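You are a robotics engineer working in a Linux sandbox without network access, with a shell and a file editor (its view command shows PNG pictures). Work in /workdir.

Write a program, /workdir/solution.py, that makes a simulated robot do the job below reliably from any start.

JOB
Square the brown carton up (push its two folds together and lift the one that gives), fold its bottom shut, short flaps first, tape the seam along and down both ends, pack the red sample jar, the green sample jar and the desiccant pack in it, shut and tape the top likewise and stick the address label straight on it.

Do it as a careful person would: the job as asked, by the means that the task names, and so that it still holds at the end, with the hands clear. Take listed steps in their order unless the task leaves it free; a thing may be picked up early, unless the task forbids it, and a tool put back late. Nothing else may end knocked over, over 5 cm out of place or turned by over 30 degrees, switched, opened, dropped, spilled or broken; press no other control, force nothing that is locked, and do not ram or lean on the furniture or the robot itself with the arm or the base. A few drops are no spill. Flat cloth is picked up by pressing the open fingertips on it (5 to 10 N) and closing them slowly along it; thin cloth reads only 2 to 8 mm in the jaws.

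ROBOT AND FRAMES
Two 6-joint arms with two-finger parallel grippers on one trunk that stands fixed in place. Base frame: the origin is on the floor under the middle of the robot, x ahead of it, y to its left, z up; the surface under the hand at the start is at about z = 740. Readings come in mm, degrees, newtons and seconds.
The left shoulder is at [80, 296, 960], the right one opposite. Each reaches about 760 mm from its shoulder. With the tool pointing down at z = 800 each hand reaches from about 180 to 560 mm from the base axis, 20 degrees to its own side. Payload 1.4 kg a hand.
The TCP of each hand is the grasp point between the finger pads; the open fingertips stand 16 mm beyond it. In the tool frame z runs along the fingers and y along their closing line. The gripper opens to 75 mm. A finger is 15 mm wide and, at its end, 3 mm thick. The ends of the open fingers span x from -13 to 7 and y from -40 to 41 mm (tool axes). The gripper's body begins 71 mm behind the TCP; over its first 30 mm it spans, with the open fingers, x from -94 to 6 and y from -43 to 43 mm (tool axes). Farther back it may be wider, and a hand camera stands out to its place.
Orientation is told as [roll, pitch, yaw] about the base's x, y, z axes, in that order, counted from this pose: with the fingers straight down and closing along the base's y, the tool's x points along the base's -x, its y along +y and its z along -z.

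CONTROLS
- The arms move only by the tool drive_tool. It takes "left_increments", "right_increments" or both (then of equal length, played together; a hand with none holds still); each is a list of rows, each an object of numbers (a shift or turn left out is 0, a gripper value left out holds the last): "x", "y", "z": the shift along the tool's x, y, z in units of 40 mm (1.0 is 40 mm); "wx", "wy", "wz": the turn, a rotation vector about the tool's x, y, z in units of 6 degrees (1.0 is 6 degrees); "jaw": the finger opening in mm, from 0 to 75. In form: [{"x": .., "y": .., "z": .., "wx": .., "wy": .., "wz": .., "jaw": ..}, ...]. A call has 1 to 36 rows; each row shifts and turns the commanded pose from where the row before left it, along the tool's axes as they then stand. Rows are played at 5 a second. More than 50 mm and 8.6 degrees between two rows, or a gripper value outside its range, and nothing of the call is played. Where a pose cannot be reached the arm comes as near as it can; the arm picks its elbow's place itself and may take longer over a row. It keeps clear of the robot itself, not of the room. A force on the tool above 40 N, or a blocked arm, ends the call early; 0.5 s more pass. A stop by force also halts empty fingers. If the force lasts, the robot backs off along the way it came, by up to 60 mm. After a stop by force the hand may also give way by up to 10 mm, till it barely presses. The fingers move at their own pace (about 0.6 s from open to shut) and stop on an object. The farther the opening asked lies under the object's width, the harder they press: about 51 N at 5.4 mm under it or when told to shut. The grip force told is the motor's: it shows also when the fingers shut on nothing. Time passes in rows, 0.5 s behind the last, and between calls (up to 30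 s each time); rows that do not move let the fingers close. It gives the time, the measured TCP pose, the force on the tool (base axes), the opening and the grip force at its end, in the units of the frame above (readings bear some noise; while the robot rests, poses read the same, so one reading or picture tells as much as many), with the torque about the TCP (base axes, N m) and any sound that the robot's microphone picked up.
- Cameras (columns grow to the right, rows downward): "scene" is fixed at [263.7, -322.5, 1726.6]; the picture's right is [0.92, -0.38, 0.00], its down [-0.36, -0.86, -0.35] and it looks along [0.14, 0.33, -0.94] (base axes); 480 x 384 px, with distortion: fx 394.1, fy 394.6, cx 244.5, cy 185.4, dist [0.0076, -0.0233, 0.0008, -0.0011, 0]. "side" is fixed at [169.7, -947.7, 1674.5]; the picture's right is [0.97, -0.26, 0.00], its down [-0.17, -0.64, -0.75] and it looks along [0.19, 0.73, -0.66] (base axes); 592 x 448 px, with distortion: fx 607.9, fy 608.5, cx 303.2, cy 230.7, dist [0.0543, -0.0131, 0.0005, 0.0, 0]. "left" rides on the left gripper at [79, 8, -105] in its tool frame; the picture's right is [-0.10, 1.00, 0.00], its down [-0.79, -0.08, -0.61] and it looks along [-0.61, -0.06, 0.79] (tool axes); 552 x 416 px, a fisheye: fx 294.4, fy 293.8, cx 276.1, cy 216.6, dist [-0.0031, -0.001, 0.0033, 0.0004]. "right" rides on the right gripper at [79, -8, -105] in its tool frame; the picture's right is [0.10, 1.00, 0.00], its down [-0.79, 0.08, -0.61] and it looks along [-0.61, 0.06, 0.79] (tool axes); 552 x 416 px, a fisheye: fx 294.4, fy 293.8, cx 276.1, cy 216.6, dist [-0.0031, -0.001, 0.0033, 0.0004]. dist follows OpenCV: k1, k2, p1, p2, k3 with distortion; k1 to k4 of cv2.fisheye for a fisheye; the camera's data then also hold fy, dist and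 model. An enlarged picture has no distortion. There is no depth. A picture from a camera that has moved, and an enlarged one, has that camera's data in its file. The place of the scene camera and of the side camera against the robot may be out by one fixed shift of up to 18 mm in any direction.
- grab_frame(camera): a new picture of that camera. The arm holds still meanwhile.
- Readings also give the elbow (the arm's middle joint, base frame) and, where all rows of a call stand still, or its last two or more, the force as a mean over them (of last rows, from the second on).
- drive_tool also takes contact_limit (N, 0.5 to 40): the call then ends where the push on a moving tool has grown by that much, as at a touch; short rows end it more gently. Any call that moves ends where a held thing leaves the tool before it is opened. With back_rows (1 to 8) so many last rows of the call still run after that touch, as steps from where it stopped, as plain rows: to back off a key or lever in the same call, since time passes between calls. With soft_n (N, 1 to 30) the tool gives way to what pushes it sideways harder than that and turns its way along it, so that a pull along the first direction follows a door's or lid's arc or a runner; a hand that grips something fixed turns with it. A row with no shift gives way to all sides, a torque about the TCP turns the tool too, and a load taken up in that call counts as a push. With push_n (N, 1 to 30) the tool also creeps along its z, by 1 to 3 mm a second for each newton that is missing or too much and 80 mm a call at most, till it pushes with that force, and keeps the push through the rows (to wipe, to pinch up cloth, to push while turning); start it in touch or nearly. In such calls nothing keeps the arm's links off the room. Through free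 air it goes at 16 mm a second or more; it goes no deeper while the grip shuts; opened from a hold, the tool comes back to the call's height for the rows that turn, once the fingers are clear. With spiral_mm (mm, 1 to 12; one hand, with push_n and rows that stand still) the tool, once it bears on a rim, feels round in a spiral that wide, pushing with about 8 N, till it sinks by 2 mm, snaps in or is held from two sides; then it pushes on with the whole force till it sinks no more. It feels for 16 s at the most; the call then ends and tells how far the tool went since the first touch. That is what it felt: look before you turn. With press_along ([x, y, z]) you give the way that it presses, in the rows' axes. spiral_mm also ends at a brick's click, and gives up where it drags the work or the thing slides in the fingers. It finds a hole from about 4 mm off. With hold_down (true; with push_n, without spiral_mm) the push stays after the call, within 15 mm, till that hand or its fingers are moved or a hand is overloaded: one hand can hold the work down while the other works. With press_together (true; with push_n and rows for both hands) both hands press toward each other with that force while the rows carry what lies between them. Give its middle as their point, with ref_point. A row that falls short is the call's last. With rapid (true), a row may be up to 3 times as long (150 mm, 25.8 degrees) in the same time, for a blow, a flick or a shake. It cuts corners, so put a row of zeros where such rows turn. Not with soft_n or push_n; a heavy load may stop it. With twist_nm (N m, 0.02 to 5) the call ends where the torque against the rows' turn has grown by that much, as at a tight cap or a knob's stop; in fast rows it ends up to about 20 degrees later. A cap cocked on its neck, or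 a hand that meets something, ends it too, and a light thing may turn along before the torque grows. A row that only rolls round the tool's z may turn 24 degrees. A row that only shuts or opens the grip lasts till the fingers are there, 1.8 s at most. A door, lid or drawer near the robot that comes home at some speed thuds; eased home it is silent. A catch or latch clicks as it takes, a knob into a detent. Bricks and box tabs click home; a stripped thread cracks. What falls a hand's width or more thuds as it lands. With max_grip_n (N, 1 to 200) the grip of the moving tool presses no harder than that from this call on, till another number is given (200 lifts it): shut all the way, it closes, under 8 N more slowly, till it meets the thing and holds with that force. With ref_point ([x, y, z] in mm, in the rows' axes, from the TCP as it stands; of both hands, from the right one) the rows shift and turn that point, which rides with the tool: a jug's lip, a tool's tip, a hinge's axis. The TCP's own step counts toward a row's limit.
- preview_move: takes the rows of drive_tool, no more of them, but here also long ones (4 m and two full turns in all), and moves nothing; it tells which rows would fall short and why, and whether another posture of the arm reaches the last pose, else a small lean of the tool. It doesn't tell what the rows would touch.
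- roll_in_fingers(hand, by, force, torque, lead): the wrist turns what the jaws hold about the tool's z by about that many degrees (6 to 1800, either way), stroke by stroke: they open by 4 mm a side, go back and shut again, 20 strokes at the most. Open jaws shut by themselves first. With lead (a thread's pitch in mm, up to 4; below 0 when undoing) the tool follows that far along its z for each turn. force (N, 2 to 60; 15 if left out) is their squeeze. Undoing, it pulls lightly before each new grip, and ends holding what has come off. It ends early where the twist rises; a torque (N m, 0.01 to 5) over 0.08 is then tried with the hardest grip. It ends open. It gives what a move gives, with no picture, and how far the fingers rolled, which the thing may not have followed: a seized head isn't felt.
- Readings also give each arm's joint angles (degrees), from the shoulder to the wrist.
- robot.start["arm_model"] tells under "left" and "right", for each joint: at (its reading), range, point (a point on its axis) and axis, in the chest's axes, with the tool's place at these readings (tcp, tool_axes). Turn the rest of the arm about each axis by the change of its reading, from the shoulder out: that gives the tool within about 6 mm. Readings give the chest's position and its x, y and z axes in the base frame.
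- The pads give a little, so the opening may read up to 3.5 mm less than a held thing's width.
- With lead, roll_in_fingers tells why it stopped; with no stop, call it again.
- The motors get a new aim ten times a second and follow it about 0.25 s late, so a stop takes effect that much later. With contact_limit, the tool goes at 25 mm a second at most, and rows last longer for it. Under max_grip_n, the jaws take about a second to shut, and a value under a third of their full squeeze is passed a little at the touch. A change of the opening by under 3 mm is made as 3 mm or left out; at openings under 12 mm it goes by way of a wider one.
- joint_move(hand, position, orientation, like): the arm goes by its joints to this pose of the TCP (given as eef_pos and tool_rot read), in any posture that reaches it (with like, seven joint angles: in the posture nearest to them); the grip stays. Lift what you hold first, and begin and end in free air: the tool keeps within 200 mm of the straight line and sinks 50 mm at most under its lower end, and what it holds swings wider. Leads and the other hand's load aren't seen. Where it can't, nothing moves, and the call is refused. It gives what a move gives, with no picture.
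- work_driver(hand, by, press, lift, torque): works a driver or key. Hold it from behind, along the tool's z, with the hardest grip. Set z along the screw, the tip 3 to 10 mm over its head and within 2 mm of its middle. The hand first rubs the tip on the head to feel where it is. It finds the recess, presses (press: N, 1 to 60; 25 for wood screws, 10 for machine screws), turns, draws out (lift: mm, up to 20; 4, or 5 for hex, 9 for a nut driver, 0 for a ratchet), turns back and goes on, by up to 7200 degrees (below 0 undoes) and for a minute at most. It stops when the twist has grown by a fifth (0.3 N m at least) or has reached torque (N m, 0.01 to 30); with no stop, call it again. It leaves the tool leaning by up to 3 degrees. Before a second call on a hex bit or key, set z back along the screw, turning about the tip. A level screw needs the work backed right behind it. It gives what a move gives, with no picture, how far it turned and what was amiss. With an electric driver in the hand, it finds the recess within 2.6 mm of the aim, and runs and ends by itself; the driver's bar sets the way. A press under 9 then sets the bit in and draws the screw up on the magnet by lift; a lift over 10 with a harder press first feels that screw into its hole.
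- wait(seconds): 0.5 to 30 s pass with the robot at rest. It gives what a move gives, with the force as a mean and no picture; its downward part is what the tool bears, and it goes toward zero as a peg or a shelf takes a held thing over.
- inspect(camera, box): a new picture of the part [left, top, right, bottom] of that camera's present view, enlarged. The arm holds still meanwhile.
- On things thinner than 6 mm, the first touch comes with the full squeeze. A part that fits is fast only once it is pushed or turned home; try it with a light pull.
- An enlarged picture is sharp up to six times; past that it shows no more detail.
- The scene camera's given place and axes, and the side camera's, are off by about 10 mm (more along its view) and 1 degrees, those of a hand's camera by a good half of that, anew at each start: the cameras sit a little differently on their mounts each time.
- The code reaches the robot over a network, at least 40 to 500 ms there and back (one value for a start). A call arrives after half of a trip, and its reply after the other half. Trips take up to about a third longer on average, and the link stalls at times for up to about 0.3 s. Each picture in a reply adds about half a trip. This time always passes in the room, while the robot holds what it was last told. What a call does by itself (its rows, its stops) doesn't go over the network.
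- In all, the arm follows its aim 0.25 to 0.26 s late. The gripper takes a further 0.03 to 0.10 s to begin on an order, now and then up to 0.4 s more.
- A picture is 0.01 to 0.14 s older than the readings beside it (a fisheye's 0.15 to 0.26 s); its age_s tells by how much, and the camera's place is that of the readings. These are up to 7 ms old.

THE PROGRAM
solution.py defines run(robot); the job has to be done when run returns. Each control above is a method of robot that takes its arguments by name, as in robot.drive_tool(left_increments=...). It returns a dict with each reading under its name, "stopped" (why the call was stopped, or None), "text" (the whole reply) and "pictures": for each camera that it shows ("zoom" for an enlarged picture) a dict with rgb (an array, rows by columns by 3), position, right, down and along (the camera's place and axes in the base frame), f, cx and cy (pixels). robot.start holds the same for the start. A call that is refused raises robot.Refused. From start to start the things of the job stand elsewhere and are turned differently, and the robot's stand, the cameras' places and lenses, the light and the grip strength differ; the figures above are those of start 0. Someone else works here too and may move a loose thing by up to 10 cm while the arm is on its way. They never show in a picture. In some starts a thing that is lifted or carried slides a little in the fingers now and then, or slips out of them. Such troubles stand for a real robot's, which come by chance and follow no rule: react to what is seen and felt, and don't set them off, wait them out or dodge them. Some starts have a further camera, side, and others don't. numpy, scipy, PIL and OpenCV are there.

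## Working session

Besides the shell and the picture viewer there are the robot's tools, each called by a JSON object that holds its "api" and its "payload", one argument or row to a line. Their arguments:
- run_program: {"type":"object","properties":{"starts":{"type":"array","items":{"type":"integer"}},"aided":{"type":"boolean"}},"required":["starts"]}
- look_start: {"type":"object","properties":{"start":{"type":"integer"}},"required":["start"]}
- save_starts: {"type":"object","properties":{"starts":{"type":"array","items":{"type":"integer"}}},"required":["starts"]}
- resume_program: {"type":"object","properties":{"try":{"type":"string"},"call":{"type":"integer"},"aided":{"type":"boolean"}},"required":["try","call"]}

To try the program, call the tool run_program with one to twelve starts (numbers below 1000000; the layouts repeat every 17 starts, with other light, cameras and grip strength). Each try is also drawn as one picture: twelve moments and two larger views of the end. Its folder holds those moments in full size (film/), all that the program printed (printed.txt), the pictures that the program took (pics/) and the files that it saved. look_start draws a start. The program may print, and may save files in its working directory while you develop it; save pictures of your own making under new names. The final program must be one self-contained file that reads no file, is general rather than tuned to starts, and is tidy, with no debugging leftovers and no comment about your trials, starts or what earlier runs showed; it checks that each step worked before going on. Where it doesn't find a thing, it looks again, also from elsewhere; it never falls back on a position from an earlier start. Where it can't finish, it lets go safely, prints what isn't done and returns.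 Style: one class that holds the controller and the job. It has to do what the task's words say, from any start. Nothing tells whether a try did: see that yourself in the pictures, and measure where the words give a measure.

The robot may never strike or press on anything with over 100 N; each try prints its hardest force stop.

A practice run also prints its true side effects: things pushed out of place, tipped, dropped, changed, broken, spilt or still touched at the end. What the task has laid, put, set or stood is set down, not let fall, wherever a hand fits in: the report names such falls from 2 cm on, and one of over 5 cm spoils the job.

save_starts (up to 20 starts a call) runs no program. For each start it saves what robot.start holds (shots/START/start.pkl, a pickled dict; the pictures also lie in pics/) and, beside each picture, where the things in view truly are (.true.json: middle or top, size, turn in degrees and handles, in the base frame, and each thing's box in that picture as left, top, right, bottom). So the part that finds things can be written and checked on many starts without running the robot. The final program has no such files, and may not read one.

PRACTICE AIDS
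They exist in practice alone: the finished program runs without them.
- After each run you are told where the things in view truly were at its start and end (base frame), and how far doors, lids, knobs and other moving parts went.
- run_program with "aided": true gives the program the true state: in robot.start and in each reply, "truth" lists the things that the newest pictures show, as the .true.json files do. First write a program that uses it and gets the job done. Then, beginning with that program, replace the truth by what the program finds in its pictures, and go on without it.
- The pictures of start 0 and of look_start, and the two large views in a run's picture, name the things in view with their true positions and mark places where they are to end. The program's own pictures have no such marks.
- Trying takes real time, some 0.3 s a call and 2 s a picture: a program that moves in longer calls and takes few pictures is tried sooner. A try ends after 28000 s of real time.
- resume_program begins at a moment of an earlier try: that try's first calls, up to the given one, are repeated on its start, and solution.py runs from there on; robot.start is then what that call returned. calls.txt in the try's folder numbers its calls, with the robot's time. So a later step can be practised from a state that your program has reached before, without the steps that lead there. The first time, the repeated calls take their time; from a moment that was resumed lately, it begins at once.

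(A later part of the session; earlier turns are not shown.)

```bash
cd /workdir && cat src/c_see.py
```

```text
    # ---- cameras

    def shoot(self, name, centre=None, radius=0):
        """A new picture as log brightness and two log colour ratios; enlarged about a point if given."""
        if centre is None:
            reply = self.robot.grab_frame(camera=name)
        else:
            camera = self.view(self.given[name] | {'name': name})
            middle, size = project(camera, centre), vec(*camera['size'])
            half = np.minimum(radius * camera['f'] / norm(centre - camera['position']) * size / size[1], size / 2)
            middle = np.clip(middle, half, size - half)
            reply = self.robot.inspect(camera=name, box=np.r_[middle - half, middle + half].round().astype(int).tolist())
        picture = reply['pictures'][name if centre is None else 'zoom']
        return self.develop(picture, name, self.joints(name) if name in HANDS else None)

    @staticmethod
    def develop(picture, name, joints):
        red, green, blue = np.log(cv2.GaussianBlur(picture['rgb'].astype(np.float32), (0, 0), .7) + 4).transpose(2, 0, 1)
        light, warm, green = (red + green + blue) / 3, red - blue, green - (red + blue) / 2
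        grey = (abs(warm) < .3) & (abs(green) < .2) & (light > np.percentile(light, 40))
        light, warm, green = (image - np.median(image[grey]) for image in (light, warm, green))
        hues = {'card': ramp(warm, .25, .45) * ramp(warm, 1.05, .85) * ramp(green, -.2, -.1),
                'orange': ramp(warm, .85, 1.1) * ramp(green, -.25, -.1),
                'red': ramp(warm, .5, .8) * ramp(green, -.15, -.3),
                'green': ramp(green, .15, .3),
                'blue': ramp(warm, -.3, -.55) * ramp(light, -1.4, -1.1),
                'dark': ramp(light, -1.1, -1.4),
                'bare': ramp(abs(warm), .45, .25) * ramp(abs(green), .25, .15) * ramp(light, -.85, -.6)}
        return picture | {'name': name, 'joints': joints, 'light': light, 'warm': warm, 'hues': hues,
                          'evidence': np.array([hue - hues['bare'] for hue in hues.values()], np.float32)}

    def view(self, picture):
        """The picture with its camera where the calibration says that it truly is."""
        name, position = picture['name'], vec(*picture['position'])
        axes = np.c_[picture['right'], picture['down'], picture['along']]
        if name in HANDS:
            read, true = forward(name, picture['joints']), self.pose(name, picture['joints'])
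            turn = true[1] @ read[1].T
            position, axes = true[0] + turn @ (position - read[0]), turn @ axes
        mount = self.mount[name]
        return picture | {'position': position + axes @ mount[:3], 'axes': axes @ turned(mount[3:])}

    @staticmethod
    def rim(boxes, spacing):
        """Points along the boards' long edges: board, place and direction in the board's frame."""
        index, places, directions = [], [], []
        for i, half in enumerate(boxes[2]):
            for axis in (0, 2):
                count = int(2 * half[axis] / spacing)
                for face, end in ((1, 1), (1, -1), (-1, 1), (-1, -1)):
                    place = np.full((count, 3), float(end))
                    place[:, axis], place[:, 1] = (np.arange(count) + .5) / count * 2 - 1, face
                    index.append(np.full(count, i))
                    places.append(place * half)
                    directions.append(np.tile(np.eye(3)[axis], (count, 1)))
        return map(np.concatenate, (index, places, directions))

    @staticmethod
    def spots(boxes, index, places):
        return boxes[0][index] + np.einsum('nij,nj->ni', boxes[1][index], places)

    def outline(self, camera, boxes, spacing=10):
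        """Points of the boards' silhouette, their pixels and their outward normals."""
        index, places, directions = self.rim(boxes, spacing)
        points = self.spots(boxes, index, places)
        directions = np.einsum('nij,nj->ni', boxes[1][index], directions)
        rays = points - camera['position']
        out = np.cross(rays / norm(rays)[:, None], directions)
        keep = (norm(out) > .25) & (rays @ camera['axes'][:, 2] > .3 * norm(rays))
        out *= (np.sign((out * (points - boxes[0][index])).sum(1)) / np.maximum(norm(out), 1e-6))[:, None]
        for beyond in (.3, 4):
            keep &= np.isinf(cast(boxes, camera['position'], rays + out * beyond)[0])
        pixels = project(camera, points)
        normals = (project(camera, points + directions) - pixels)[:, ::-1] * (1, -1)
        normals *= (np.sign((normals * (project(camera, points + out) - pixels)).sum(1)) / (norm(normals) + 1e-9))[:, None]
        return index[keep], places[keep], pixels[keep], normals[keep]

    @staticmethod
    def border(camera, pixels, normals, reach):
        """How far along each normal card gives way to grey; nan where it does not."""
        t = np.arange(-reach - 5, reach + 5.1, .5)
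        lines = pixels[:, None] + normals[:, None] * t[:, None]
        warm, light = sample(camera['warm'], lines), sample(camera['light'], lines)
        inside = warm[(warm > .35) & (warm < 1)]
        if len(inside) < 20:
            return np.full(len(pixels), np.nan)
        warm = warm / np.median(inside)
        lit = light > np.nanpercentile(light[:, -6:], 70) - .85
        k = np.arange(9, len(t) - 10)
        edge = ((warm[:, k] > .5) & (warm[:, k + 1] <= .5) & (abs(warm[:, k - 8] - 1.1) < .45) & (warm[:, k + 9] < .33)
                & lit[:, k + 6] & lit[:, k + 9])
        i, j = np.arange(len(pixels)), k[np.where(edge, abs(t[k]), np.inf).argmin(1)]
        return np.where(edge.any(1), t[j] + .5 * (warm[i, j] - .5) / (warm[i, j] - warm[i, j + 1] + 1e-9), np.nan)

    def track(self, scene, prior, sigma, reaches=(30, 16, 8, 4, 3)):
        """Fit x so that the silhouettes of scene(x), a list of (camera, boxes), lie on the pictures'
        edges.  Returns x and for each picture the share of its silhouette that agrees."""
        x, sigma = vec(*prior), vec(*sigma)

        def misses(x):
            return [((project(camera, self.spots(boxes, index, places)) - pixels) * normals).sum(1)
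                    for (camera, boxes), (index, places, pixels, normals) in zip(scene(x), matches)]

        for reach in reaches:
            matches, counts = [], []
            for camera, boxes in scene(x):
                index, places, pixels, normals = self.outline(camera, boxes)
                shift = self.border(camera, pixels, normals, reach)
                found = np.isfinite(shift)
                matches.append([a[found] for a in (index, places, pixels + normals * shift[:, None], normals)])
                counts.append(max(len(found), 1))
            miss = np.concatenate(misses(x))
            slope = np.array([np.concatenate(misses(x + .01 * e)) - miss for e in np.diag(sigma)]).T / .01
            change = np.zeros(len(x))
            for scale in np.geomspace(reach, max(reach / 5, .8), 6):
                weight = (1 + ((miss + slope @ change) / scale) ** 2) ** -2 / max(scale, 1.5) ** 2
                change = -np.linalg.solve(slope.T @ (slope * weight[:, None]) + np.eye(len(x)),
                                          slope.T @ (weight * miss) + (x - prior) / sigma)
            x = x + change * sigma
        return x, vec(*[(abs(miss) < 2).sum() / count for miss, count in zip(misses(x), counts)])

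    @staticmethod
    def overlap(camera, solids):
        """How many pixels of their own hue, less those of bare table, some convex solids cover.
        Each solid is (hue, corner points)."""
        canvas = np.zeros(camera['light'].shape, np.uint8)
        for hue, points in sorted(solids, key=lambda solid: -norm(solid[1].mean(0) - camera['position'])):
            hull = cv2.convexHull((project(camera, points) * 16).astype(np.int32))
            cv2.fillConvexPoly(canvas, hull, 1 + list(camera['hues']).index(hue), shift=4)
        return sum(cv2.sumElems(cv2.copyTo(camera['evidence'][k], (canvas == k + 1).view(np.uint8)))[0]
                   for k, hue in enumerate(camera['hues']) if hue in dict(solids))

    @staticmethod
    def overhead(camera, centre, half, height, scale):
        """The picture's hues redrawn on a level plane, with x down the rows and y along the columns."""
        x, y = (centre[k] + scale * np.arange(-int(half[k] / scale), int(half[k] / scale) + 1) for k in (0, 1))
        points = np.stack(np.broadcast_arrays(x[:, None], y[None], height), -1)
        pixels = project(camera, points)
        light, warm = sample(camera['light'], pixels), sample(camera['warm'], pixels)
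        grey = (abs(warm) < .15) & (light > -.7)
        light = light - (np.median(light[grey]) if grey.any() else 0)
        hues = {name: sample(image, pixels) for name, image in camera['hues'].items()}
        hues['white'] = ramp(light, .08, .22) * ramp(abs(warm), .4, .25)
        hues['grey'] = ramp(light, -.45, -.7) * ramp(warm, .4, .25)
        return points, {name: np.nan_to_num(image).astype(np.float32) for name, image in hues.items()}

    def match(self, camera, centre, half, height, parts, headings, scale=1.5, without=()):
        """Best place and heading of a flat template, and its score of at most 1.  Each part is
        (colour, weight, x, y, half length, half width); a half width of None makes a disc."""
        points, colours = self.overhead(camera, centre, half, height, scale)
        for boxes in without:
            hidden = np.isfinite(cast(boxes, camera['position'], points.reshape(-1, 3) - camera['position'])[0])
            colours = {name: image * ~hidden.reshape(image.shape) for name, image in colours.items()}
        size = int(max(np.hypot(abs(p[2]) + p[4], abs(p[3]) + (p[5] or p[4])) for p in parts) / scale) + 1
        u, v = np.mgrid[-size:size + 1, -size:size + 1] * scale

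        def score(heading):
            c, s = cs(heading)
            kernels = {part[0]: 0 for part in parts}
            for colour, weight, x, y, length, width in parts:
                a, b = c * u + s * v - x, c * v - s * u - y
                depth = length - np.hypot(a, b) if width is None else np.minimum(length - abs(a), width - abs(b))
                kernels[colour] += weight * ramp(depth, -scale / 2, scale / 2).astype(np.float32)
            total = sum(cv2.filter2D(colours[name], -1, kernel, borderType=cv2.BORDER_CONSTANT)
                        for name, kernel in kernels.items())
            total = cv2.GaussianBlur(total, (0, 0), 1.5) / sum(np.maximum(k, 0).sum() for k in kernels.values())
            return total.max(), heading, points[np.unravel_index(total.argmax(), total.shape)][:2]

        best = max(map(score, headings), key=lambda result: result[0])
        if len(headings) > 1:
            step = headings[1] - headings[0]
            best = max(map(score, best[1] + step * np.linspace(-.8, .8, 9)), key=lambda result: result[0])
        return vec(*best[2], best[1]), best[0]

    # ---- finding things

    def boards(self, state):
        """The carton at (x, y, heading, shear, four flap angles).  Lying, it rests on its front wall with
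        its top toward the heading, and the flaps are the bottom's; standing, the seam runs along the
        heading, and the flaps are the upper ones."""
        x, y, heading, shear, *flaps = (*state, 2, 0, 0, 0, 0) if len(state) == 3 else state
        if self.stance == LYING:
            centre, axes = vec(x, y, TABLE + CARD + 80 * cs(shear)[1]), rz(heading) @ np.c_[EY, EZ, EX]
            return panels(centre, axes, shear, (flaps, [0] * 4))
        if self.stance == ON_END:
            return panels(vec(x, y, TABLE + 118.4), rz(heading) @ ry(90), shear, ([0] * 4, [90] * 4))
        under = [90 * (self.stance == UPRIGHT)] * 4
        return panels(vec(x, y, TABLE + HINGE[self.stance] - 50.5), rz(heading), shear, (under, flaps))

    def cover(self, cameras, state):
        solids = [('card', points) for points in corners(self.boards(state))]
        return sum(self.overlap(camera, solids) for camera in cameras)

    def hunt(self, cameras, state):
        """The state with the place that fits best, should the carton have been shifted."""
        def score(place):
            stray = norm((place - state[:3]) * (1, 1, 2))
            return self.cover(cameras, np.r_[place, state[3:]]) * (1 - .02 * stray / (stray + 50))

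        fits = [climb(score, state[:3] + (0, 0, turn), (40, 40, 16), 4) for turn in (0, 50, -50)]
        return np.r_[max(fits, key=lambda fit: fit[1])[0], state[3:]]

    def shut(self):
        return (self.carton[4:] == 90).all()

    def expect(self, place=None, shear=None, flaps=None):
        """Change what is believed of the carton."""
        for part, value in ((slice(0, 3), place), (3, shear), (slice(4, 8), flaps)):
            if value is not None:
                self.carton[part] = value
        self.things['carton'] = self.boards(self.carton)

    def contrast(self, cameras, state, k):
        """How well the free edge of one flap lies on edges in the pictures."""
        boards = self.boards(state)
        centre, axes, half = (part[3 * k + 2 - (self.stance == LYING)] for part in boards)
        points = centre + (np.c_[np.linspace(-.92, .92, 24), np.zeros(24), np.ones(24)] * half) @ axes.T
        total = 0
        for camera in cameras:
            rays = points - camera['position']
            out = np.cross(rays, axes[:, 0])
            out *= (np.sign(out @ axes[:, 2]) / norm(out))[:, None]
            pixels = project(camera, points + out * vec(-5, -3, 0, 3, 5)[:, None, None])
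            light, warm = sample(camera['light'], pixels), sample(camera['warm'], pixels)
            step = sum(abs(image[:2].mean(0) - image[3:].mean(0)) for image in (light, warm / 2))
            flutes = abs(np.gradient(light[2])) - abs(np.gradient(light[0])) / 2 - abs(np.gradient(light[4])) / 2
            value = (np.minimum(step, .3) + np.clip(2 * flutes, 0, .3)) * ramp(warm[:3].max(0), .2, .4)
            seen = (cast(boards, camera['position'], rays)[0] > 1 - 7 / norm(rays)) & np.isfinite(value)
            total += np.where(seen, value, .1).mean()
        return total

    def fit_flaps(self, cameras, state, angles):
        """The state with each flap at the angle that fits the pictures best."""
        for k in (0, 2, 1, 3):
            trials = np.tile(state, (len(angles), 1))
            trials[:, 4 + k] = angles
            state = max(trials, key=lambda x: self.contrast(cameras, x, k) - abs(x - state).sum() / 600)
        return state

    def measure(self, cameras):
        """Fit the carton's stance, place, shear and flaps to some pictures."""
        guesses = []
        for self.stance, state in filter(None, (self.rival, (self.stance, self.carton))):
            state = self.hunt(cameras[:1], state)
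            guesses.append((self.cover(cameras, state), self.stance, state))
        _, self.stance, self.carton = max(guesses, key=lambda guess: guess[0])
        self.rival = next((guess[1:] for guess in guesses if guess[2] is not self.carton), None)
        flaps = self.carton[4:]
        body = climb(lambda x: self.cover(cameras, np.r_[x, flaps]), self.carton[:4], (12, 12, 6, 24), 4)[0]

        def scene(x):
            boards = self.boards(x[:8])
            return [(camera | {'axes': camera['axes'] @ turned([*slip, 0])}, boards)
                    for camera, slip in zip(cameras, x[8:].reshape(3, 2))]

        x, sigma = np.r_[body, flaps], [8, 8, 4, 5] + [.01 if self.shut() else 3] * 4 + [.03, .03] + [.15] * 4
        for reaches in ((10, 6, 3), (5, 3)):
            x = self.track(scene, np.r_[x[:8], np.zeros(6)], sigma, reaches)[0]
            if abs(x[3] - 90) < 45 and not self.shut():
                x[:8] = self.fit_flaps([camera for camera, boards in scene(x)], x[:8], np.arange(-20, 121, 2.5))
        x, shares = self.track(scene, x, sigma, (3,))
        require(shares.max() > .4 and shares.mean() > .3, 'the carton is not seen as expected')
        self.expect(x[:3], x[3], flaps if self.shut() else x[4:8])
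        self.rival = None

    def locate(self):
        """Look at the carton with the scene camera and both hands."""
        self.park()
        pictures = [self.shoot('scene', spot(self.carton, (0, 0, 80)), 310), *map(self.shoot, HANDS)]
        self.cameras = [self.view(picture) for picture in pictures]
        self.measure(self.cameras)

    def glance(self, *hands):
        """Make sure, from the waiting hands, that the carton has not been moved."""
        found = self.hunt([self.view(self.shoot(hand)) for hand in hands], self.carton)
        if norm((found - self.carton)[:3] * (1, 1, 2)) > 22:
            self.expect(found[:3])
            raise RuntimeError('the carton has been moved')

    def search_flat(self, camera):
        """Rough place of the flat carton; its two slots tell which way round it lies."""
        parts = [('card', 2, 0, 0, 130, 195), ('card', -1, 0, 0, 150, 215)]
        place, score = self.match(camera, (480, -150), (380, 480), TABLE + 8, parts, range(-90, 90, 5), 4)
        if score < .5:
            raise RuntimeError('the flat carton is not in view')
        place = self.track(lambda x: [(camera, self.boards(x))], place, (20, 20, 5), (12, 6, 3))[0]

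        def slot(side):
            lines = np.array([[(x, 35 * side + y, 0) for y in (-12, 0, 12)] for x in (-120, -100, -80, 80, 100, 120)])
            light = sample(camera['light'], project(camera, vec(*place[:2], TABLE + 8) + lines @ rz(place[2]).T))
            return np.nanmean(light @ (1, -2, 1))

        return vec(*place[:2], wrap(place[2] + 180 * (slot(-1) > slot(1))))

    def vantage_points(self, hand, place, count):
        """Widely differing postures from which a hand's camera sees the flat carton."""
        centre, found = vec(*place[:2], TABLE), []
        other = self.body(OTHER[hand])
        corners = centre + np.array([(x, y, 0) for x in (-130, 130) for y in (-195, 195)]) @ rz(place[2]).T
        for _ in range(20000):
            heading, pitch, roll, away, nod = self.random.uniform((0, 0, 0, 330, 5), (360, 55, 360, 470, 18))
            lens = aim(heading, pitch, roll)
            eye = centre - lens[:, 2] * away
            lens = lens @ ry(-nod)
            seen = (corners - eye) @ lens
            if (abs(np.degrees(np.arctan2(seen[:, :2], seen[:, 2:]))) > (38, 48)).any():
                continue
            waypoint = way(eye, lens @ ry(37.7), at=LENS)
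            q, margin = self.solve(hand, waypoint)
            if margin > 8:
                body = self.body(hand, q=q, opening=0)
                if min(*self.gaps(body, self.things.values()), self.apart(body, other)) > 40:
                    found.append((q, waypoint))
            if len(found) == 150:
                break
        chosen = found[:1]
        while len(chosen) < count:
            chosen.append(max(found, key=lambda a: min(norm(a[0] - b[0]) for b in chosen)))
        return [waypoint for q, waypoint in sorted(chosen, key=lambda a: a[0][5])]

    def adjust(self, pictures, place):
        """Fit joint offsets, camera mounts and the flat carton's place to the pictures."""
        def scene(x):
            self.offset = {LEFT: x[3:9], RIGHT: x[9:15]}
            self.mount = {LEFT: x[15:21], RIGHT: x[21:27], 'scene': x[27:33]}
            self.base = {hand: (SHOULDER[hand] + x[33:36] * SIDE[hand] + x[36] * EZ, turned([*x[37:], 0]))
                         for hand in HANDS}
            boxes = self.boards(x[:3])
            return [(self.view(picture), boxes) for picture in pictures]

        sigma = [30, 30, 3] + [1, 1, 1, 3, 3, 3] * 2 + [4, 4, 5, .5, .5, .5] * 2 + [14, 14, 18, 1, 1, 1, 4, 2, 2, 6, .5, 1]
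        x, shares = self.track(scene, np.r_[place, np.zeros(36)], sigma, (60, 45, 30, 16, 8, 4, 3, 3))
        scene(x)
        self.resync_targets()
        return x[:3], shares

    def note_placard(self, flat):
        """The placard leans back somewhere behind the flat carton."""
        foot = vec(max(655, flat[0] + 190), -105, TABLE)
        self.things['placard'] = (foot + ry(25) @ (100, 0, 170))[None], ry(25)[None], vec((100, 300, 200))

    def calibrate(self):
        """Find the readings' and the cameras' errors with the flat carton as the target."""
        for hand in (RIGHT, LEFT):
            self.park(hand)
            self.anchor(hand)
        for _ in range(3):
            place = self.search_flat(self.view(self.shoot('scene')))
            self.note_placard(place)
            pictures = []
            for hand in HANDS:
                for waypoint in self.vantage_points(hand, place, 7):
                    self.transit(hand, waypoint, jaw=0, step=45)
                    pictures.append(self.shoot(hand))
                self.park(hand)
                pictures.append(self.shoot(hand))
            pictures.append(self.shoot('scene', vec(*place[:2], TABLE), 290))
            place, shares = self.adjust(pictures, place)
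            if np.sort(shares)[2] > .4 and shares[-1] > .5:
                self.carton = np.r_[place, 2, np.zeros(4)]
                return
        raise RuntimeError('the cameras could not be calibrated')

    def find(self, name, camera, near=None):
        """Place (x, y, heading) of a jar, the desiccant pack, the label or the tape gun, or None."""
        jar = TABLE + 30, [(name, 1.5, 0, 0, 25, None), (name, -.5, 0, 0, 40, None)], [0], .45
        height, parts, headings, least = {
            'red': jar, 'green': jar,
            'pack': (TABLE + 22, [('white', 2, 0, 0, 45, 24), ('white', -1, 0, 0, 57, 36)], range(0, 180, 6), .45),
            'label': (TABLE + 75, [('white', 2, 0, 0, 57, 38), ('white', -1, 0, 0, 69, 50),
                                   ('grey', .5, 26, 0, 60, 59), ('grey', -.5, 0, 0, 57, 38)], range(-60, 60, 4), .45),
            'gun': (TABLE + 50, [('blue', 3, 2, 0, 62, 11), ('blue', 1, 129.5, 26.5, 33, None),
                                 ('orange', .5, 129.5, 26.5, 54, None), ('orange', -.5, 129.5, 26.5, 33, None)],
                    range(-60, 100, 4), .5)}[name]
        centre, half = ((480, -530), (330, 260)) if name == 'gun' else ((500, 130), (320, 330))
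        if near is not None:
            centre, half = near[:2], (300, 300) if name == 'gun' else (170, 170)
        without = [self.things[key] for key in ('feeder', 'placard') if name == 'pack' and key in self.things]
        place, score = self.match(camera, centre, half, height, parts, headings, without=without)
        if score < least:
            return None
        if name in SOLIDS:
            steps = (8, 8, 4 * (name == 'gun'))
            place = climb(lambda x: self.overlap(camera, [(hue, spot(x, p)) for hue, p in SOLIDS[name]]), place, steps)[0]
        return place

    @staticmethod
    def bounds(name, place):
        parts = {'label': [(26, 0, 59, 60, 37), (-45, 0, 14, 38, 38)], 'pack': [(0, 0, 45, 24, 12)],
                 'gun': [(94, -15, 155, 31, 30), (129.5, 26.5, 38, 54, 30), (129.5, 26.5, 54, 38, 30)]}
        return joined(box(spot(place, (x, y, half[2])), place[2], half)
                      for x, y, *half in parts.get(name, [(0, 0, 24, 24, 20)]))

    def note(self, name, place):
        """Remember where a thing is, also as an obstacle."""
        self.place[name] = place
        self.things['feeder' if name == 'label' else name] = self.bounds(name, place)

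    def look_from_above(self, hand, point, height=290):
        """A picture from a hand's camera above a point on the table."""
        outward = np.degrees(np.arctan2(*(point - SHOULDER[hand])[1::-1]))
        options = [way(vec(*point[:2], TABLE + height) - rz(outward) @ (back, 0, 0), aim(outward, pitch), at=LENS)
                   for pitch, back in ((-15, 30), (-8, 70), (0, 110), (10, 160), (20, 220), (25, 280), (30, 340))]
        self.transit(hand, self.choose(options, lambda option: {hand: [option]}, without=(), opening=75), jaw=75)
        return self.view(self.shoot(hand))

    def survey(self):
        """Find the label, the goods and the gun, from the scene camera and else from the hands."""
        missing = ['label', 'red', 'green', 'pack', 'gun']
        looks = [(None, None), (RIGHT, (480, -520)), (LEFT, (470, 170)), (LEFT, (400, 270)), (LEFT, (520, 60)),
                 (RIGHT, (400, -560)), (RIGHT, (550, -460))]
        for hand, point in looks:
            wanted = [name for name in missing if (name == 'gun') == (hand == RIGHT)]
            if wanted:
                camera = self.look_from_above(hand, vec(*point, TABLE), 350) if hand else self.view(self.shoot('scene', vec(490, 140, TABLE), 330))
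                for name in wanted:
                    place = self.find(name, camera) if name != 'pack' or 'label' not in missing else None
                    if place is not None:
                        self.note(name, place)
                        missing.remove(name)
        if missing:
            raise RuntimeError('not found: ' + ', '.join(missing))
        self.surveyed()

    def surveyed(self):
        """The table reaches at least as far as what stands on it."""
        del self.things['anything']
        self.expect()
        feet = np.concatenate([corners(self.things[name]).reshape(-1, 3) for name in (*GOODS, 'feeder', 'carton', 'gun')])
        self.near_edge = feet[:, 0].min() - 10
        self.choose_stations()
```

```bash
cd /workdir && cat src/d_erect.py src/h_job.py src/z_tail.py
```

```text
    # ---- erecting the carton

    @staticmethod
    def folds(wall, angle, force, lift=0, out=0, floor=(4, 0)):
        """Both hands on the flat carton's folds, the right one swung up about the lower wall's edge."""
        c, s = cs(angle)
        lean = ry(-25) @ rx(-35) if angle < 40 else ry(-30) @ rx(-52)
        point = (-20, -115 - (163 - min(angle, 5)) * c - 7 * s - out, floor[1] + lift + 138 * s)
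        return {LEFT: local(wall, (-20, 118 + out, floor[0] + lift * (out > 0)), lean @ DOWN,
                            (0, -force, -(3 + force / 6) * (force > 0))),
                RIGHT: local(wall, point, ry(-lift / 4 * (out > 0)) @ rx(max(angle - 10, 0) / 3) @ DOWN, (0, force, 0))}

    def squaring(self, wall, angle, force=0, weight=0, out=0, lift=0):
        """The left hand as a stop, and the right one's open fingers astride the tube's upper edge:
        one pushes the wall up, and the other comes down on the roof only to put a weight on it."""
        c, s = cs(angle)
        point = (-20, -115 - max(136 * c, 160 * c - 18) - CARD * s - out, 160 * s - 21 + lift)
        return {LEFT: self.folds(wall, 0, force, lift, out)[LEFT],
                RIGHT: local(wall, point, ry(-lift / 4) @ rx(22 if weight else 36) @ DOWN, (0, force, -weight),
                             OUTER, (-.07 * weight, 0, 0))}

    @staticmethod
    def locking(wall, angle, force=0, off=4):
        """The left hand on the lying tube's left flap."""
        c, s = cs(angle)
        return local(wall, (-47 - 62 * c - off * s, 115 - 62 * s + off * c, 42),
                     aim(angle * 2 / 3 - 80, 60, 65 + angle * 2 / 9), (force * s, -force * c, 0))

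    def raising(self, tube, heading, share, up=18, back=0):
        """The left hand on the lying tube's upper flap, some share of the way to standing it on end."""
        (c, s), tilt = cs(tube[3]), ry(90 * share)
        point = tilt @ (-112, 96 - 80 * c, 80 * s + CARD / 2) + EZ * (vec(84, 131) @ cs(90 * share) + up)
        place = tube[:3] + (self.stations[90] - (15, 0, 90) - tube[:3]) * share
        return local(place, point, tilt @ aim(heading, min(87, 74 + 50 * share - back / 8 * (share == 0)), 90), at=(0, 0, back))

    def plan_opening(self, flat):
        wall = moved(flat, 0, 80)
        start, hold = self.folds(wall, 0, 0, out=18), self.squaring(wall, 89, 2, 15)
        return both(start, self.folds(wall, 0, 25, 18), self.folds(wall, 100, 4), self.squaring(wall, 40, out=25),
                    *(hold | {LEFT: self.locking(wall, *stage)} for stage in ((0, 0, 25), (30, 4), (105, 5.5))))

    @staticmethod
    def ground(start, end, half=(127, 193)):
        """Points on the ground that the carton covers between two places."""
        grid = np.array(list(product(*(np.linspace(-size, size, 2 + size // 10) for size in half), [15])))
        return np.concatenate([spot(place, grid) for place in np.linspace(start, end, 6)])

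    def leeway(self, start, end, names=('feeder', 'placard')):
        return distance(self.ground(start, end), joined(self.things[name] for name in names)).min() - 4

    def choose_stations(self):
        """The places at which the standing carton is worked, with its seam across and at the heading for taping."""
        self.stations = {}
        for heading, first, reach, gap in ((90, -160, (60, 230), 55), (TAPING, -130, (0, 0), 165)):
            places = [vec(455, first - y, heading) for y in range(0, 71, 10)]
            self.stations[heading] = max(places, key=lambda place: min(gap, distance(
                vec(*place[:2] + reach, TABLE)[None], self.things['feeder'])[0]))

    def choose_flat(self):
        """The place at which the flat carton is opened."""
        now = self.carton[:3]
        places = [vec(*place) for place in product((445, 460, 430), range(-290, -100, 15), (0, -10, 10))]
        places.sort(key=lambda place: norm((place - now) * (.3, .3, 1)) + norm((place - (445, -200, 0)) * (1, .5, 3)))

        def room(place, without=('gun', *GOODS)):
            return min(self.room(self.plan_opening(place), ('carton', *without), 0), self.leeway(place, place))

        if (abs(now - (445, -200, 0)) < (35, 105, 14)).all() and room(now) > 4:
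            return now
        return next((place for without in ((), GOODS, ('gun', *GOODS)) for place in places if room(place, without) > 7),
                    max(places[:40], key=room))

    def make_room(self, paths=(), ways=()):
        """Put aside the gun and the goods that lie where the carton or the hands have to go, or behind the carton.
        The ways are the places through which the flat carton will pass.  Returns points in that zone."""
        zone = np.concatenate([
            *(self.ground(place, place + (0, 0, 150), (120, 85)) for place in self.stations.values()),
            self.ground(*[vec(610, self.stations[TAPING][1], 0)] * 2, (70, 110)), *map(self.ground, ways, ways[1:]),
            *(self.body(hand, waypoint, opening=20)[0] for hand in paths for waypoint in paths[hand])])
        zone = zone[zone[:, 2] < TABLE + 80]
        for name in ('gun', *GOODS):
            if name in self.things and distance(zone, self.things[name]).min() < 8:
                self.look_for(name)
                if name == 'gun':
                    self.ready_gun(zone, [])
                elif not self.inside(self.place[name]):
                    self.put_aside(name, zone)
        return zone

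    def plan_slide(self, goal):
        """Places through which the flat carton gets to a goal, past the fixed things and if it can be past all."""
        now = self.carton[:3].copy()
        vias = product((goal[0], now[0]), (goal[1], now[1], -250, -290), (goal[2], now[2], (goal[2] + now[2]) / 2))
        places = [now, goal, *(via for via in map(np.array, vias) if min(norm(via - now), norm(via - goal)) > 20)]
        costs = cdist(places, places) + 80
        for names in (('feeder', 'placard'), ['gun'], *([name] for name in GOODS)):
            least = min(8, self.leeway(now, now, names) - 1, self.leeway(goal, goal, names) - 1)
            for i, j in combinations(range(len(places)), 2):
                short = max(0, least - self.leeway(places[i], places[j], names))
                costs[[i, j], [j, i]] += (200 + 100 * short * (len(names) > 1)) * (short > 0)
        before, order = dijkstra(costs, indices=1, return_predecessors=True)[1], [0]
        while order[-1] != 1:
            order.append(before[order[-1]])
        return [places[k] for k in order]

    def drag(self, goal):
        """Slide the carton some way toward a place: flat, under two fingertips; standing, between them."""
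        now, flat = self.carton[:3].copy(), self.stance == LYING
        end = now + (goal - now) / max(1, abs(goal[2] - now[2]) / 45)
        middle = (now[2] + end[2]) / 2
        across = rz(-middle if flat else wrap(middle + 5, 90) - 5 - middle)

        def tip(hand, posture, share, gap=0, force=0, pull=0):
            side = across @ EY * SIDE[hand]
            point, out = (105 * side + 9 * EZ, EZ) if flat else (side * (118.4, 83.4, 0) + (HINGE[self.stance] - 22) * EZ, side)
            first, second = (now + (end - now) * f for f in (share, share + .01))
            here, there = spot(first, point + gap * out), spot(second, point + gap * out)
            return way(here, aim(*posture), pull * (there - here) / (norm(there - here) + .05) - force * rz(first[2]) @ out)

        postures = {hand: self.choose(
            [(heading, pitch) for pitch in (10, 25, 40, 55) for heading in (0, -25, -50, 25)] if flat else
            [(wrap(middle + 5, 90) - 5 - SIDE[hand] * turn, pitch) for pitch in (55, 65, 48) for turn in (90, 70, 110, 55, 125)],
            lambda posture: {hand: [tip(hand, posture, f, gap, 6) for f in (0, 1) for gap in (0, 40)]}, opening=0) for hand in HANDS}

        def tips(*arguments):
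            return {hand: tip(hand, postures[hand], *arguments) for hand in HANDS}

        self.approach(tips(0, 40), 0)
        self.move(both(tips(0, 1), tips(0, 0, 6), *(tips(f, 0, 6, .6 + 3 * flat) for f in np.linspace(0, 1, 6))), step=10, hold=2)
        self.expect(end)
        self.move(both(tips(1), tips(1, 45)))

    def open_tube(self):
        """Push the two folds together and lift the right one."""
        wall = moved(self.carton, 0, 80)
        self.approach(self.folds(wall, 0, 0, 40, 18), 0)
        self.move(self.folds(wall, 0, 0, out=18, floor=(-3, -6)), step=6, hold=1)
        floor = [self.point(hand)[2] - TABLE for hand in HANDS]

        def push(angle, force, lift=0, out=0):
            return self.folds(wall, angle, force, lift, out, floor)

        def span():
            return norm(self.point(LEFT) - self.point(RIGHT))

        self.move(both(push(0, 1, 4), push(0, 6, 5)), step=2.5)
        self.move(push(0, 12, 5), step=5, hold=1)
        flat = span()
        require(380 < flat < 410, 'the folds are not between the fingers')
        self.move(both(push(0, 14, 20), push(0, self.strength, 20)), step=5, hold=2)
        self.move(both(push(10, self.strength - 3, 4), push(15, 15, 2), push(30, 9)), step=10, hold=1)
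        if span() > flat - 5:
            self.strength = min(self.strength + 2, 29)
            return self.move(both(push(0, 8, 4), push(0, 0, 4), push(0, 0, 40, 18)), step=10)
        self.rival = self.stance, self.carton.copy()
        self.expect(moved(wall, 0, -60), 42)
        self.move(both(push(50, 6), push(70, 5), push(85, 4), push(100, 4)), step=10, hold=1)
        self.move(both(push(80, 0), push(60, 0), push(40, 0, 0, 10), push(35, 0, 20, 25), push(35, 0, 70, 35)), step=12)

    def lock_tube(self):
        """Press the tube square and fold in a short bottom flap, which keeps it so."""
        shear, aimed = self.carton[3], 86
        wall = moved(self.carton, 0, 80 * cs(shear)[0])
        self.approach(self.squaring(wall, shear, out=25, lift=50), {LEFT: 0, RIGHT: 75})
        self.move(self.squaring(wall, shear, out=15))
        self.move(self.squaring(wall, shear, 3), step=3)
        self.move(both(*(self.squaring(wall, angle, 3.2 / cs(angle)[1]) for angle in np.linspace(shear, aimed, 8))), step=8)
        self.move(self.squaring(wall, aimed, 3, 2), step=8, turn=3)
        for _ in range(4):
            self.move(self.squaring(wall, aimed, 2, 18), step=8, hold=1)
            fold, edge = (self.point(LEFT) - spot(wall, (0, 0, 0))) @ rz(wall[2]), self.point(RIGHT, OUTER)
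            short = (((self.point(LEFT) - edge) @ rz(wall[2]))[1] - 240) / 2.4
            aimed += np.clip(short, -8, 8)
            if abs(short) < 1.5:
                break
        require(abs(short) < 5, 'the tube does not get square')
        wall, aimed = moved(wall, 0, fold[1] - 121), aimed - (fold[1] - 121) / 2.4
        self.expect(wall, 90)
        self.move({LEFT: [self.folds(wall, 0, 0, lift, out)[LEFT] for lift, out in ((12, 15), (70, 40))]})
        self.transit(LEFT, self.locking(wall, 0, off=25))
        self.move({LEFT: [self.locking(wall, angle, min(5.5, 2 + angle / 5)) for angle in range(0, 106, 5)]}, step=8, hold=2)
        self.expect(moved(wall, 0, -10), 83, (0, 50, 0, 0))
        self.move({LEFT: [self.locking(wall, 80), self.locking(wall, 45), self.locking(wall, 0, off=25)]}, step=20)
        self.move({RIGHT: [self.squaring(wall, aimed, weight=.1)[RIGHT], self.squaring(wall, 84)[RIGHT],
                           self.squaring(wall, 80, out=25, lift=60)[RIGHT]]}, step=12)

    def open_flat(self):
        """Open the flat carton, or first slide it to where that can be done."""
        flat = self.choose_flat()
        if norm(flat - self.carton[:3]) > 0:
            places = self.plan_slide(flat)
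            self.make_room(self.plan_opening(flat), places)
            self.drag(places[1])
        else:
            self.make_room(self.plan_opening(flat), [flat, flat])
            self.open_tube()

    def stand_up(self):
        """Take the tube by its upper flap and stand it on end, bottom up."""
        tube = self.carton.copy()

        def path(heading):
            at = partial(self.raising, tube, heading)
            return [at(0, -10, 60), at(0, 3), *map(at, np.linspace(.05, 1, 11)), at(1, -3), at(1, 0, 60)]

        path = path(self.choose((-65, -72, -58, -80), lambda heading: {LEFT: path(heading)}))
        self.approach({LEFT: path[0]}, 50)
        self.move({LEFT: path[1]})
        self.pinch_card(LEFT)
        self.rival, self.stance = (LYING, tube), INVERTED
        self.expect(self.stations[90] - 15 * EX, 180 - tube[3], tube[[6, 5, 4, 7]])
        self.move({LEFT: path[2:-2]}, turn=5)
        self.move({LEFT: path[-2]}, step=6)
        self.grip(LEFT, 45)
        self.move({LEFT: path[-1]})

    # ---- the job

    def next_step(self):
        """The step that the state of the job calls for, or None when all is done."""
        if self.carton is None:
            return self.calibrate
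        if 'anything' in self.things:
            return self.survey
        shear, long, short = self.carton[3], self.carton[[4, 6]], self.carton[[5, 7]]
        if self.stance == LYING:
            return self.open_flat if shear < 10 else self.stand_up if abs(shear - 90) < 12 and short[0] > 30 else self.lock_tube
        if self.taped and self.stance != UPRIGHT:
            return self.roll_quarter
        if self.stance == UPRIGHT and len(self.packed) < len(GOODS):
            return self.pack
        if self.stance not in self.taped:
            if self.stroked and self.shut():
                return self.inspect_tape
            if long.min() < 22:
                return self.fold_near if long.max() > 22 else self.fold_far if short.min() > 62 else self.fold_short
            return self.tape if long.min() > 42 and self.tries[self.stance, 'press_long'] else self.press_long
        if self.labelled != 'stuck':
            return self.smooth_label if self.labelled else self.stick_label
        return self.return_gun if self.gun_astray() else None

    def withdraw(self, hand):
        """Draw a hand back the way that leaves it the most room, and then up."""
        position, axes = self.target[hand][:2]
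        ways = [-axes[:, 2], EZ, EZ - axes[:, 2], EZ / 2 - EX, EZ / 2 + EY * SIDE[hand]]
        paths = [[(position + direction / norm(direction) * length + up * EZ, axes, np.zeros(6))
                  for length, up in ((35, 0), (70, 0), (70, rise))] for rise in (90, 30) for direction in ways]
        path = self.best(paths, lambda path: {hand: path}, good=4, least=-30, without=())
        if path and min(self.solve(hand, waypoint)[1] for waypoint in path) > 1:
            self.move({hand: path}, step=10)

    def recover(self, keep=('label',)):
        """Stop pushing, let go of the carton, put back what is held and take the hands aside."""
        count = 3 + int(max(self.rows_between(hand, self.command[hand], self.joints(hand), 10, 3) for hand in HANDS))
        self.play({hand: list(np.linspace(self.command[hand], self.joints(hand), count)[1:]) for hand in HANDS})
        self.resync_targets()
        holder, name, put_back = self.held or (None, None, None)
        if name in ('gun', *GOODS) and self.width(holder) < 12:
            at = self.point(holder, np.zeros(3))
            self.note(name, self.place[name] if name == 'gun' else vec(*at[:2], self.place[name][2]))
            self.release(holder, 60)
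        for hand in HANDS:
            if norm(self.command[hand] - PARKED[hand]) > 8:
                if hand != holder and self.jaw[hand] == 0 and self.width(hand) > 1.5:
                    self.grip(hand, 40)
                self.withdraw(hand)
        if self.held and name not in keep:
            self.park(OTHER[holder])
            put_back()
        self.park()
        for hand in HANDS:
            self.anchor(hand)

    def work(self):
        """Take step after step, and after each look at what it has made of the carton."""
        troubles, troubled = 0, False
        while troubles < 15:
            try:
                if troubled:
                    self.recover()
                if self.carton is not None and 'anything' not in self.things:
                    self.locate()
                step, troubled = self.next_step(), False
                if step is None:
                    return print('The carton is packed, taped and labelled.')
                self.tries[self.stance, step.__name__] += 1
                if self.tries[self.stance, step.__name__] > 10:
                    break
                step()
            except (RuntimeError, self.robot.Refused) as trouble:
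                print('Trouble:', trouble)
                troubles, troubled = troubles + 1, True
        self.give_up()

    def give_up(self):
        """Let go where things stand, and tell what is not done."""
        for _ in range(3):
            with suppress(RuntimeError, self.robot.Refused):
                self.recover(keep=())
                break
        done = {'squaring the carton up': self.stance != LYING, 'taping the bottom': INVERTED in self.taped,
                'packing the goods': len(self.packed) == len(GOODS), 'taping the top': UPRIGHT in self.taped,
                'sticking the label on': self.labelled == 'stuck', 'putting the tape gun back': not self.gun_astray()}
        print('Not done:', ', '.join(part for part in done if not done[part]))

def run(robot):
    with warnings.catch_warnings():
        warnings.simplefilter('ignore')
        Packer(robot).work()
```

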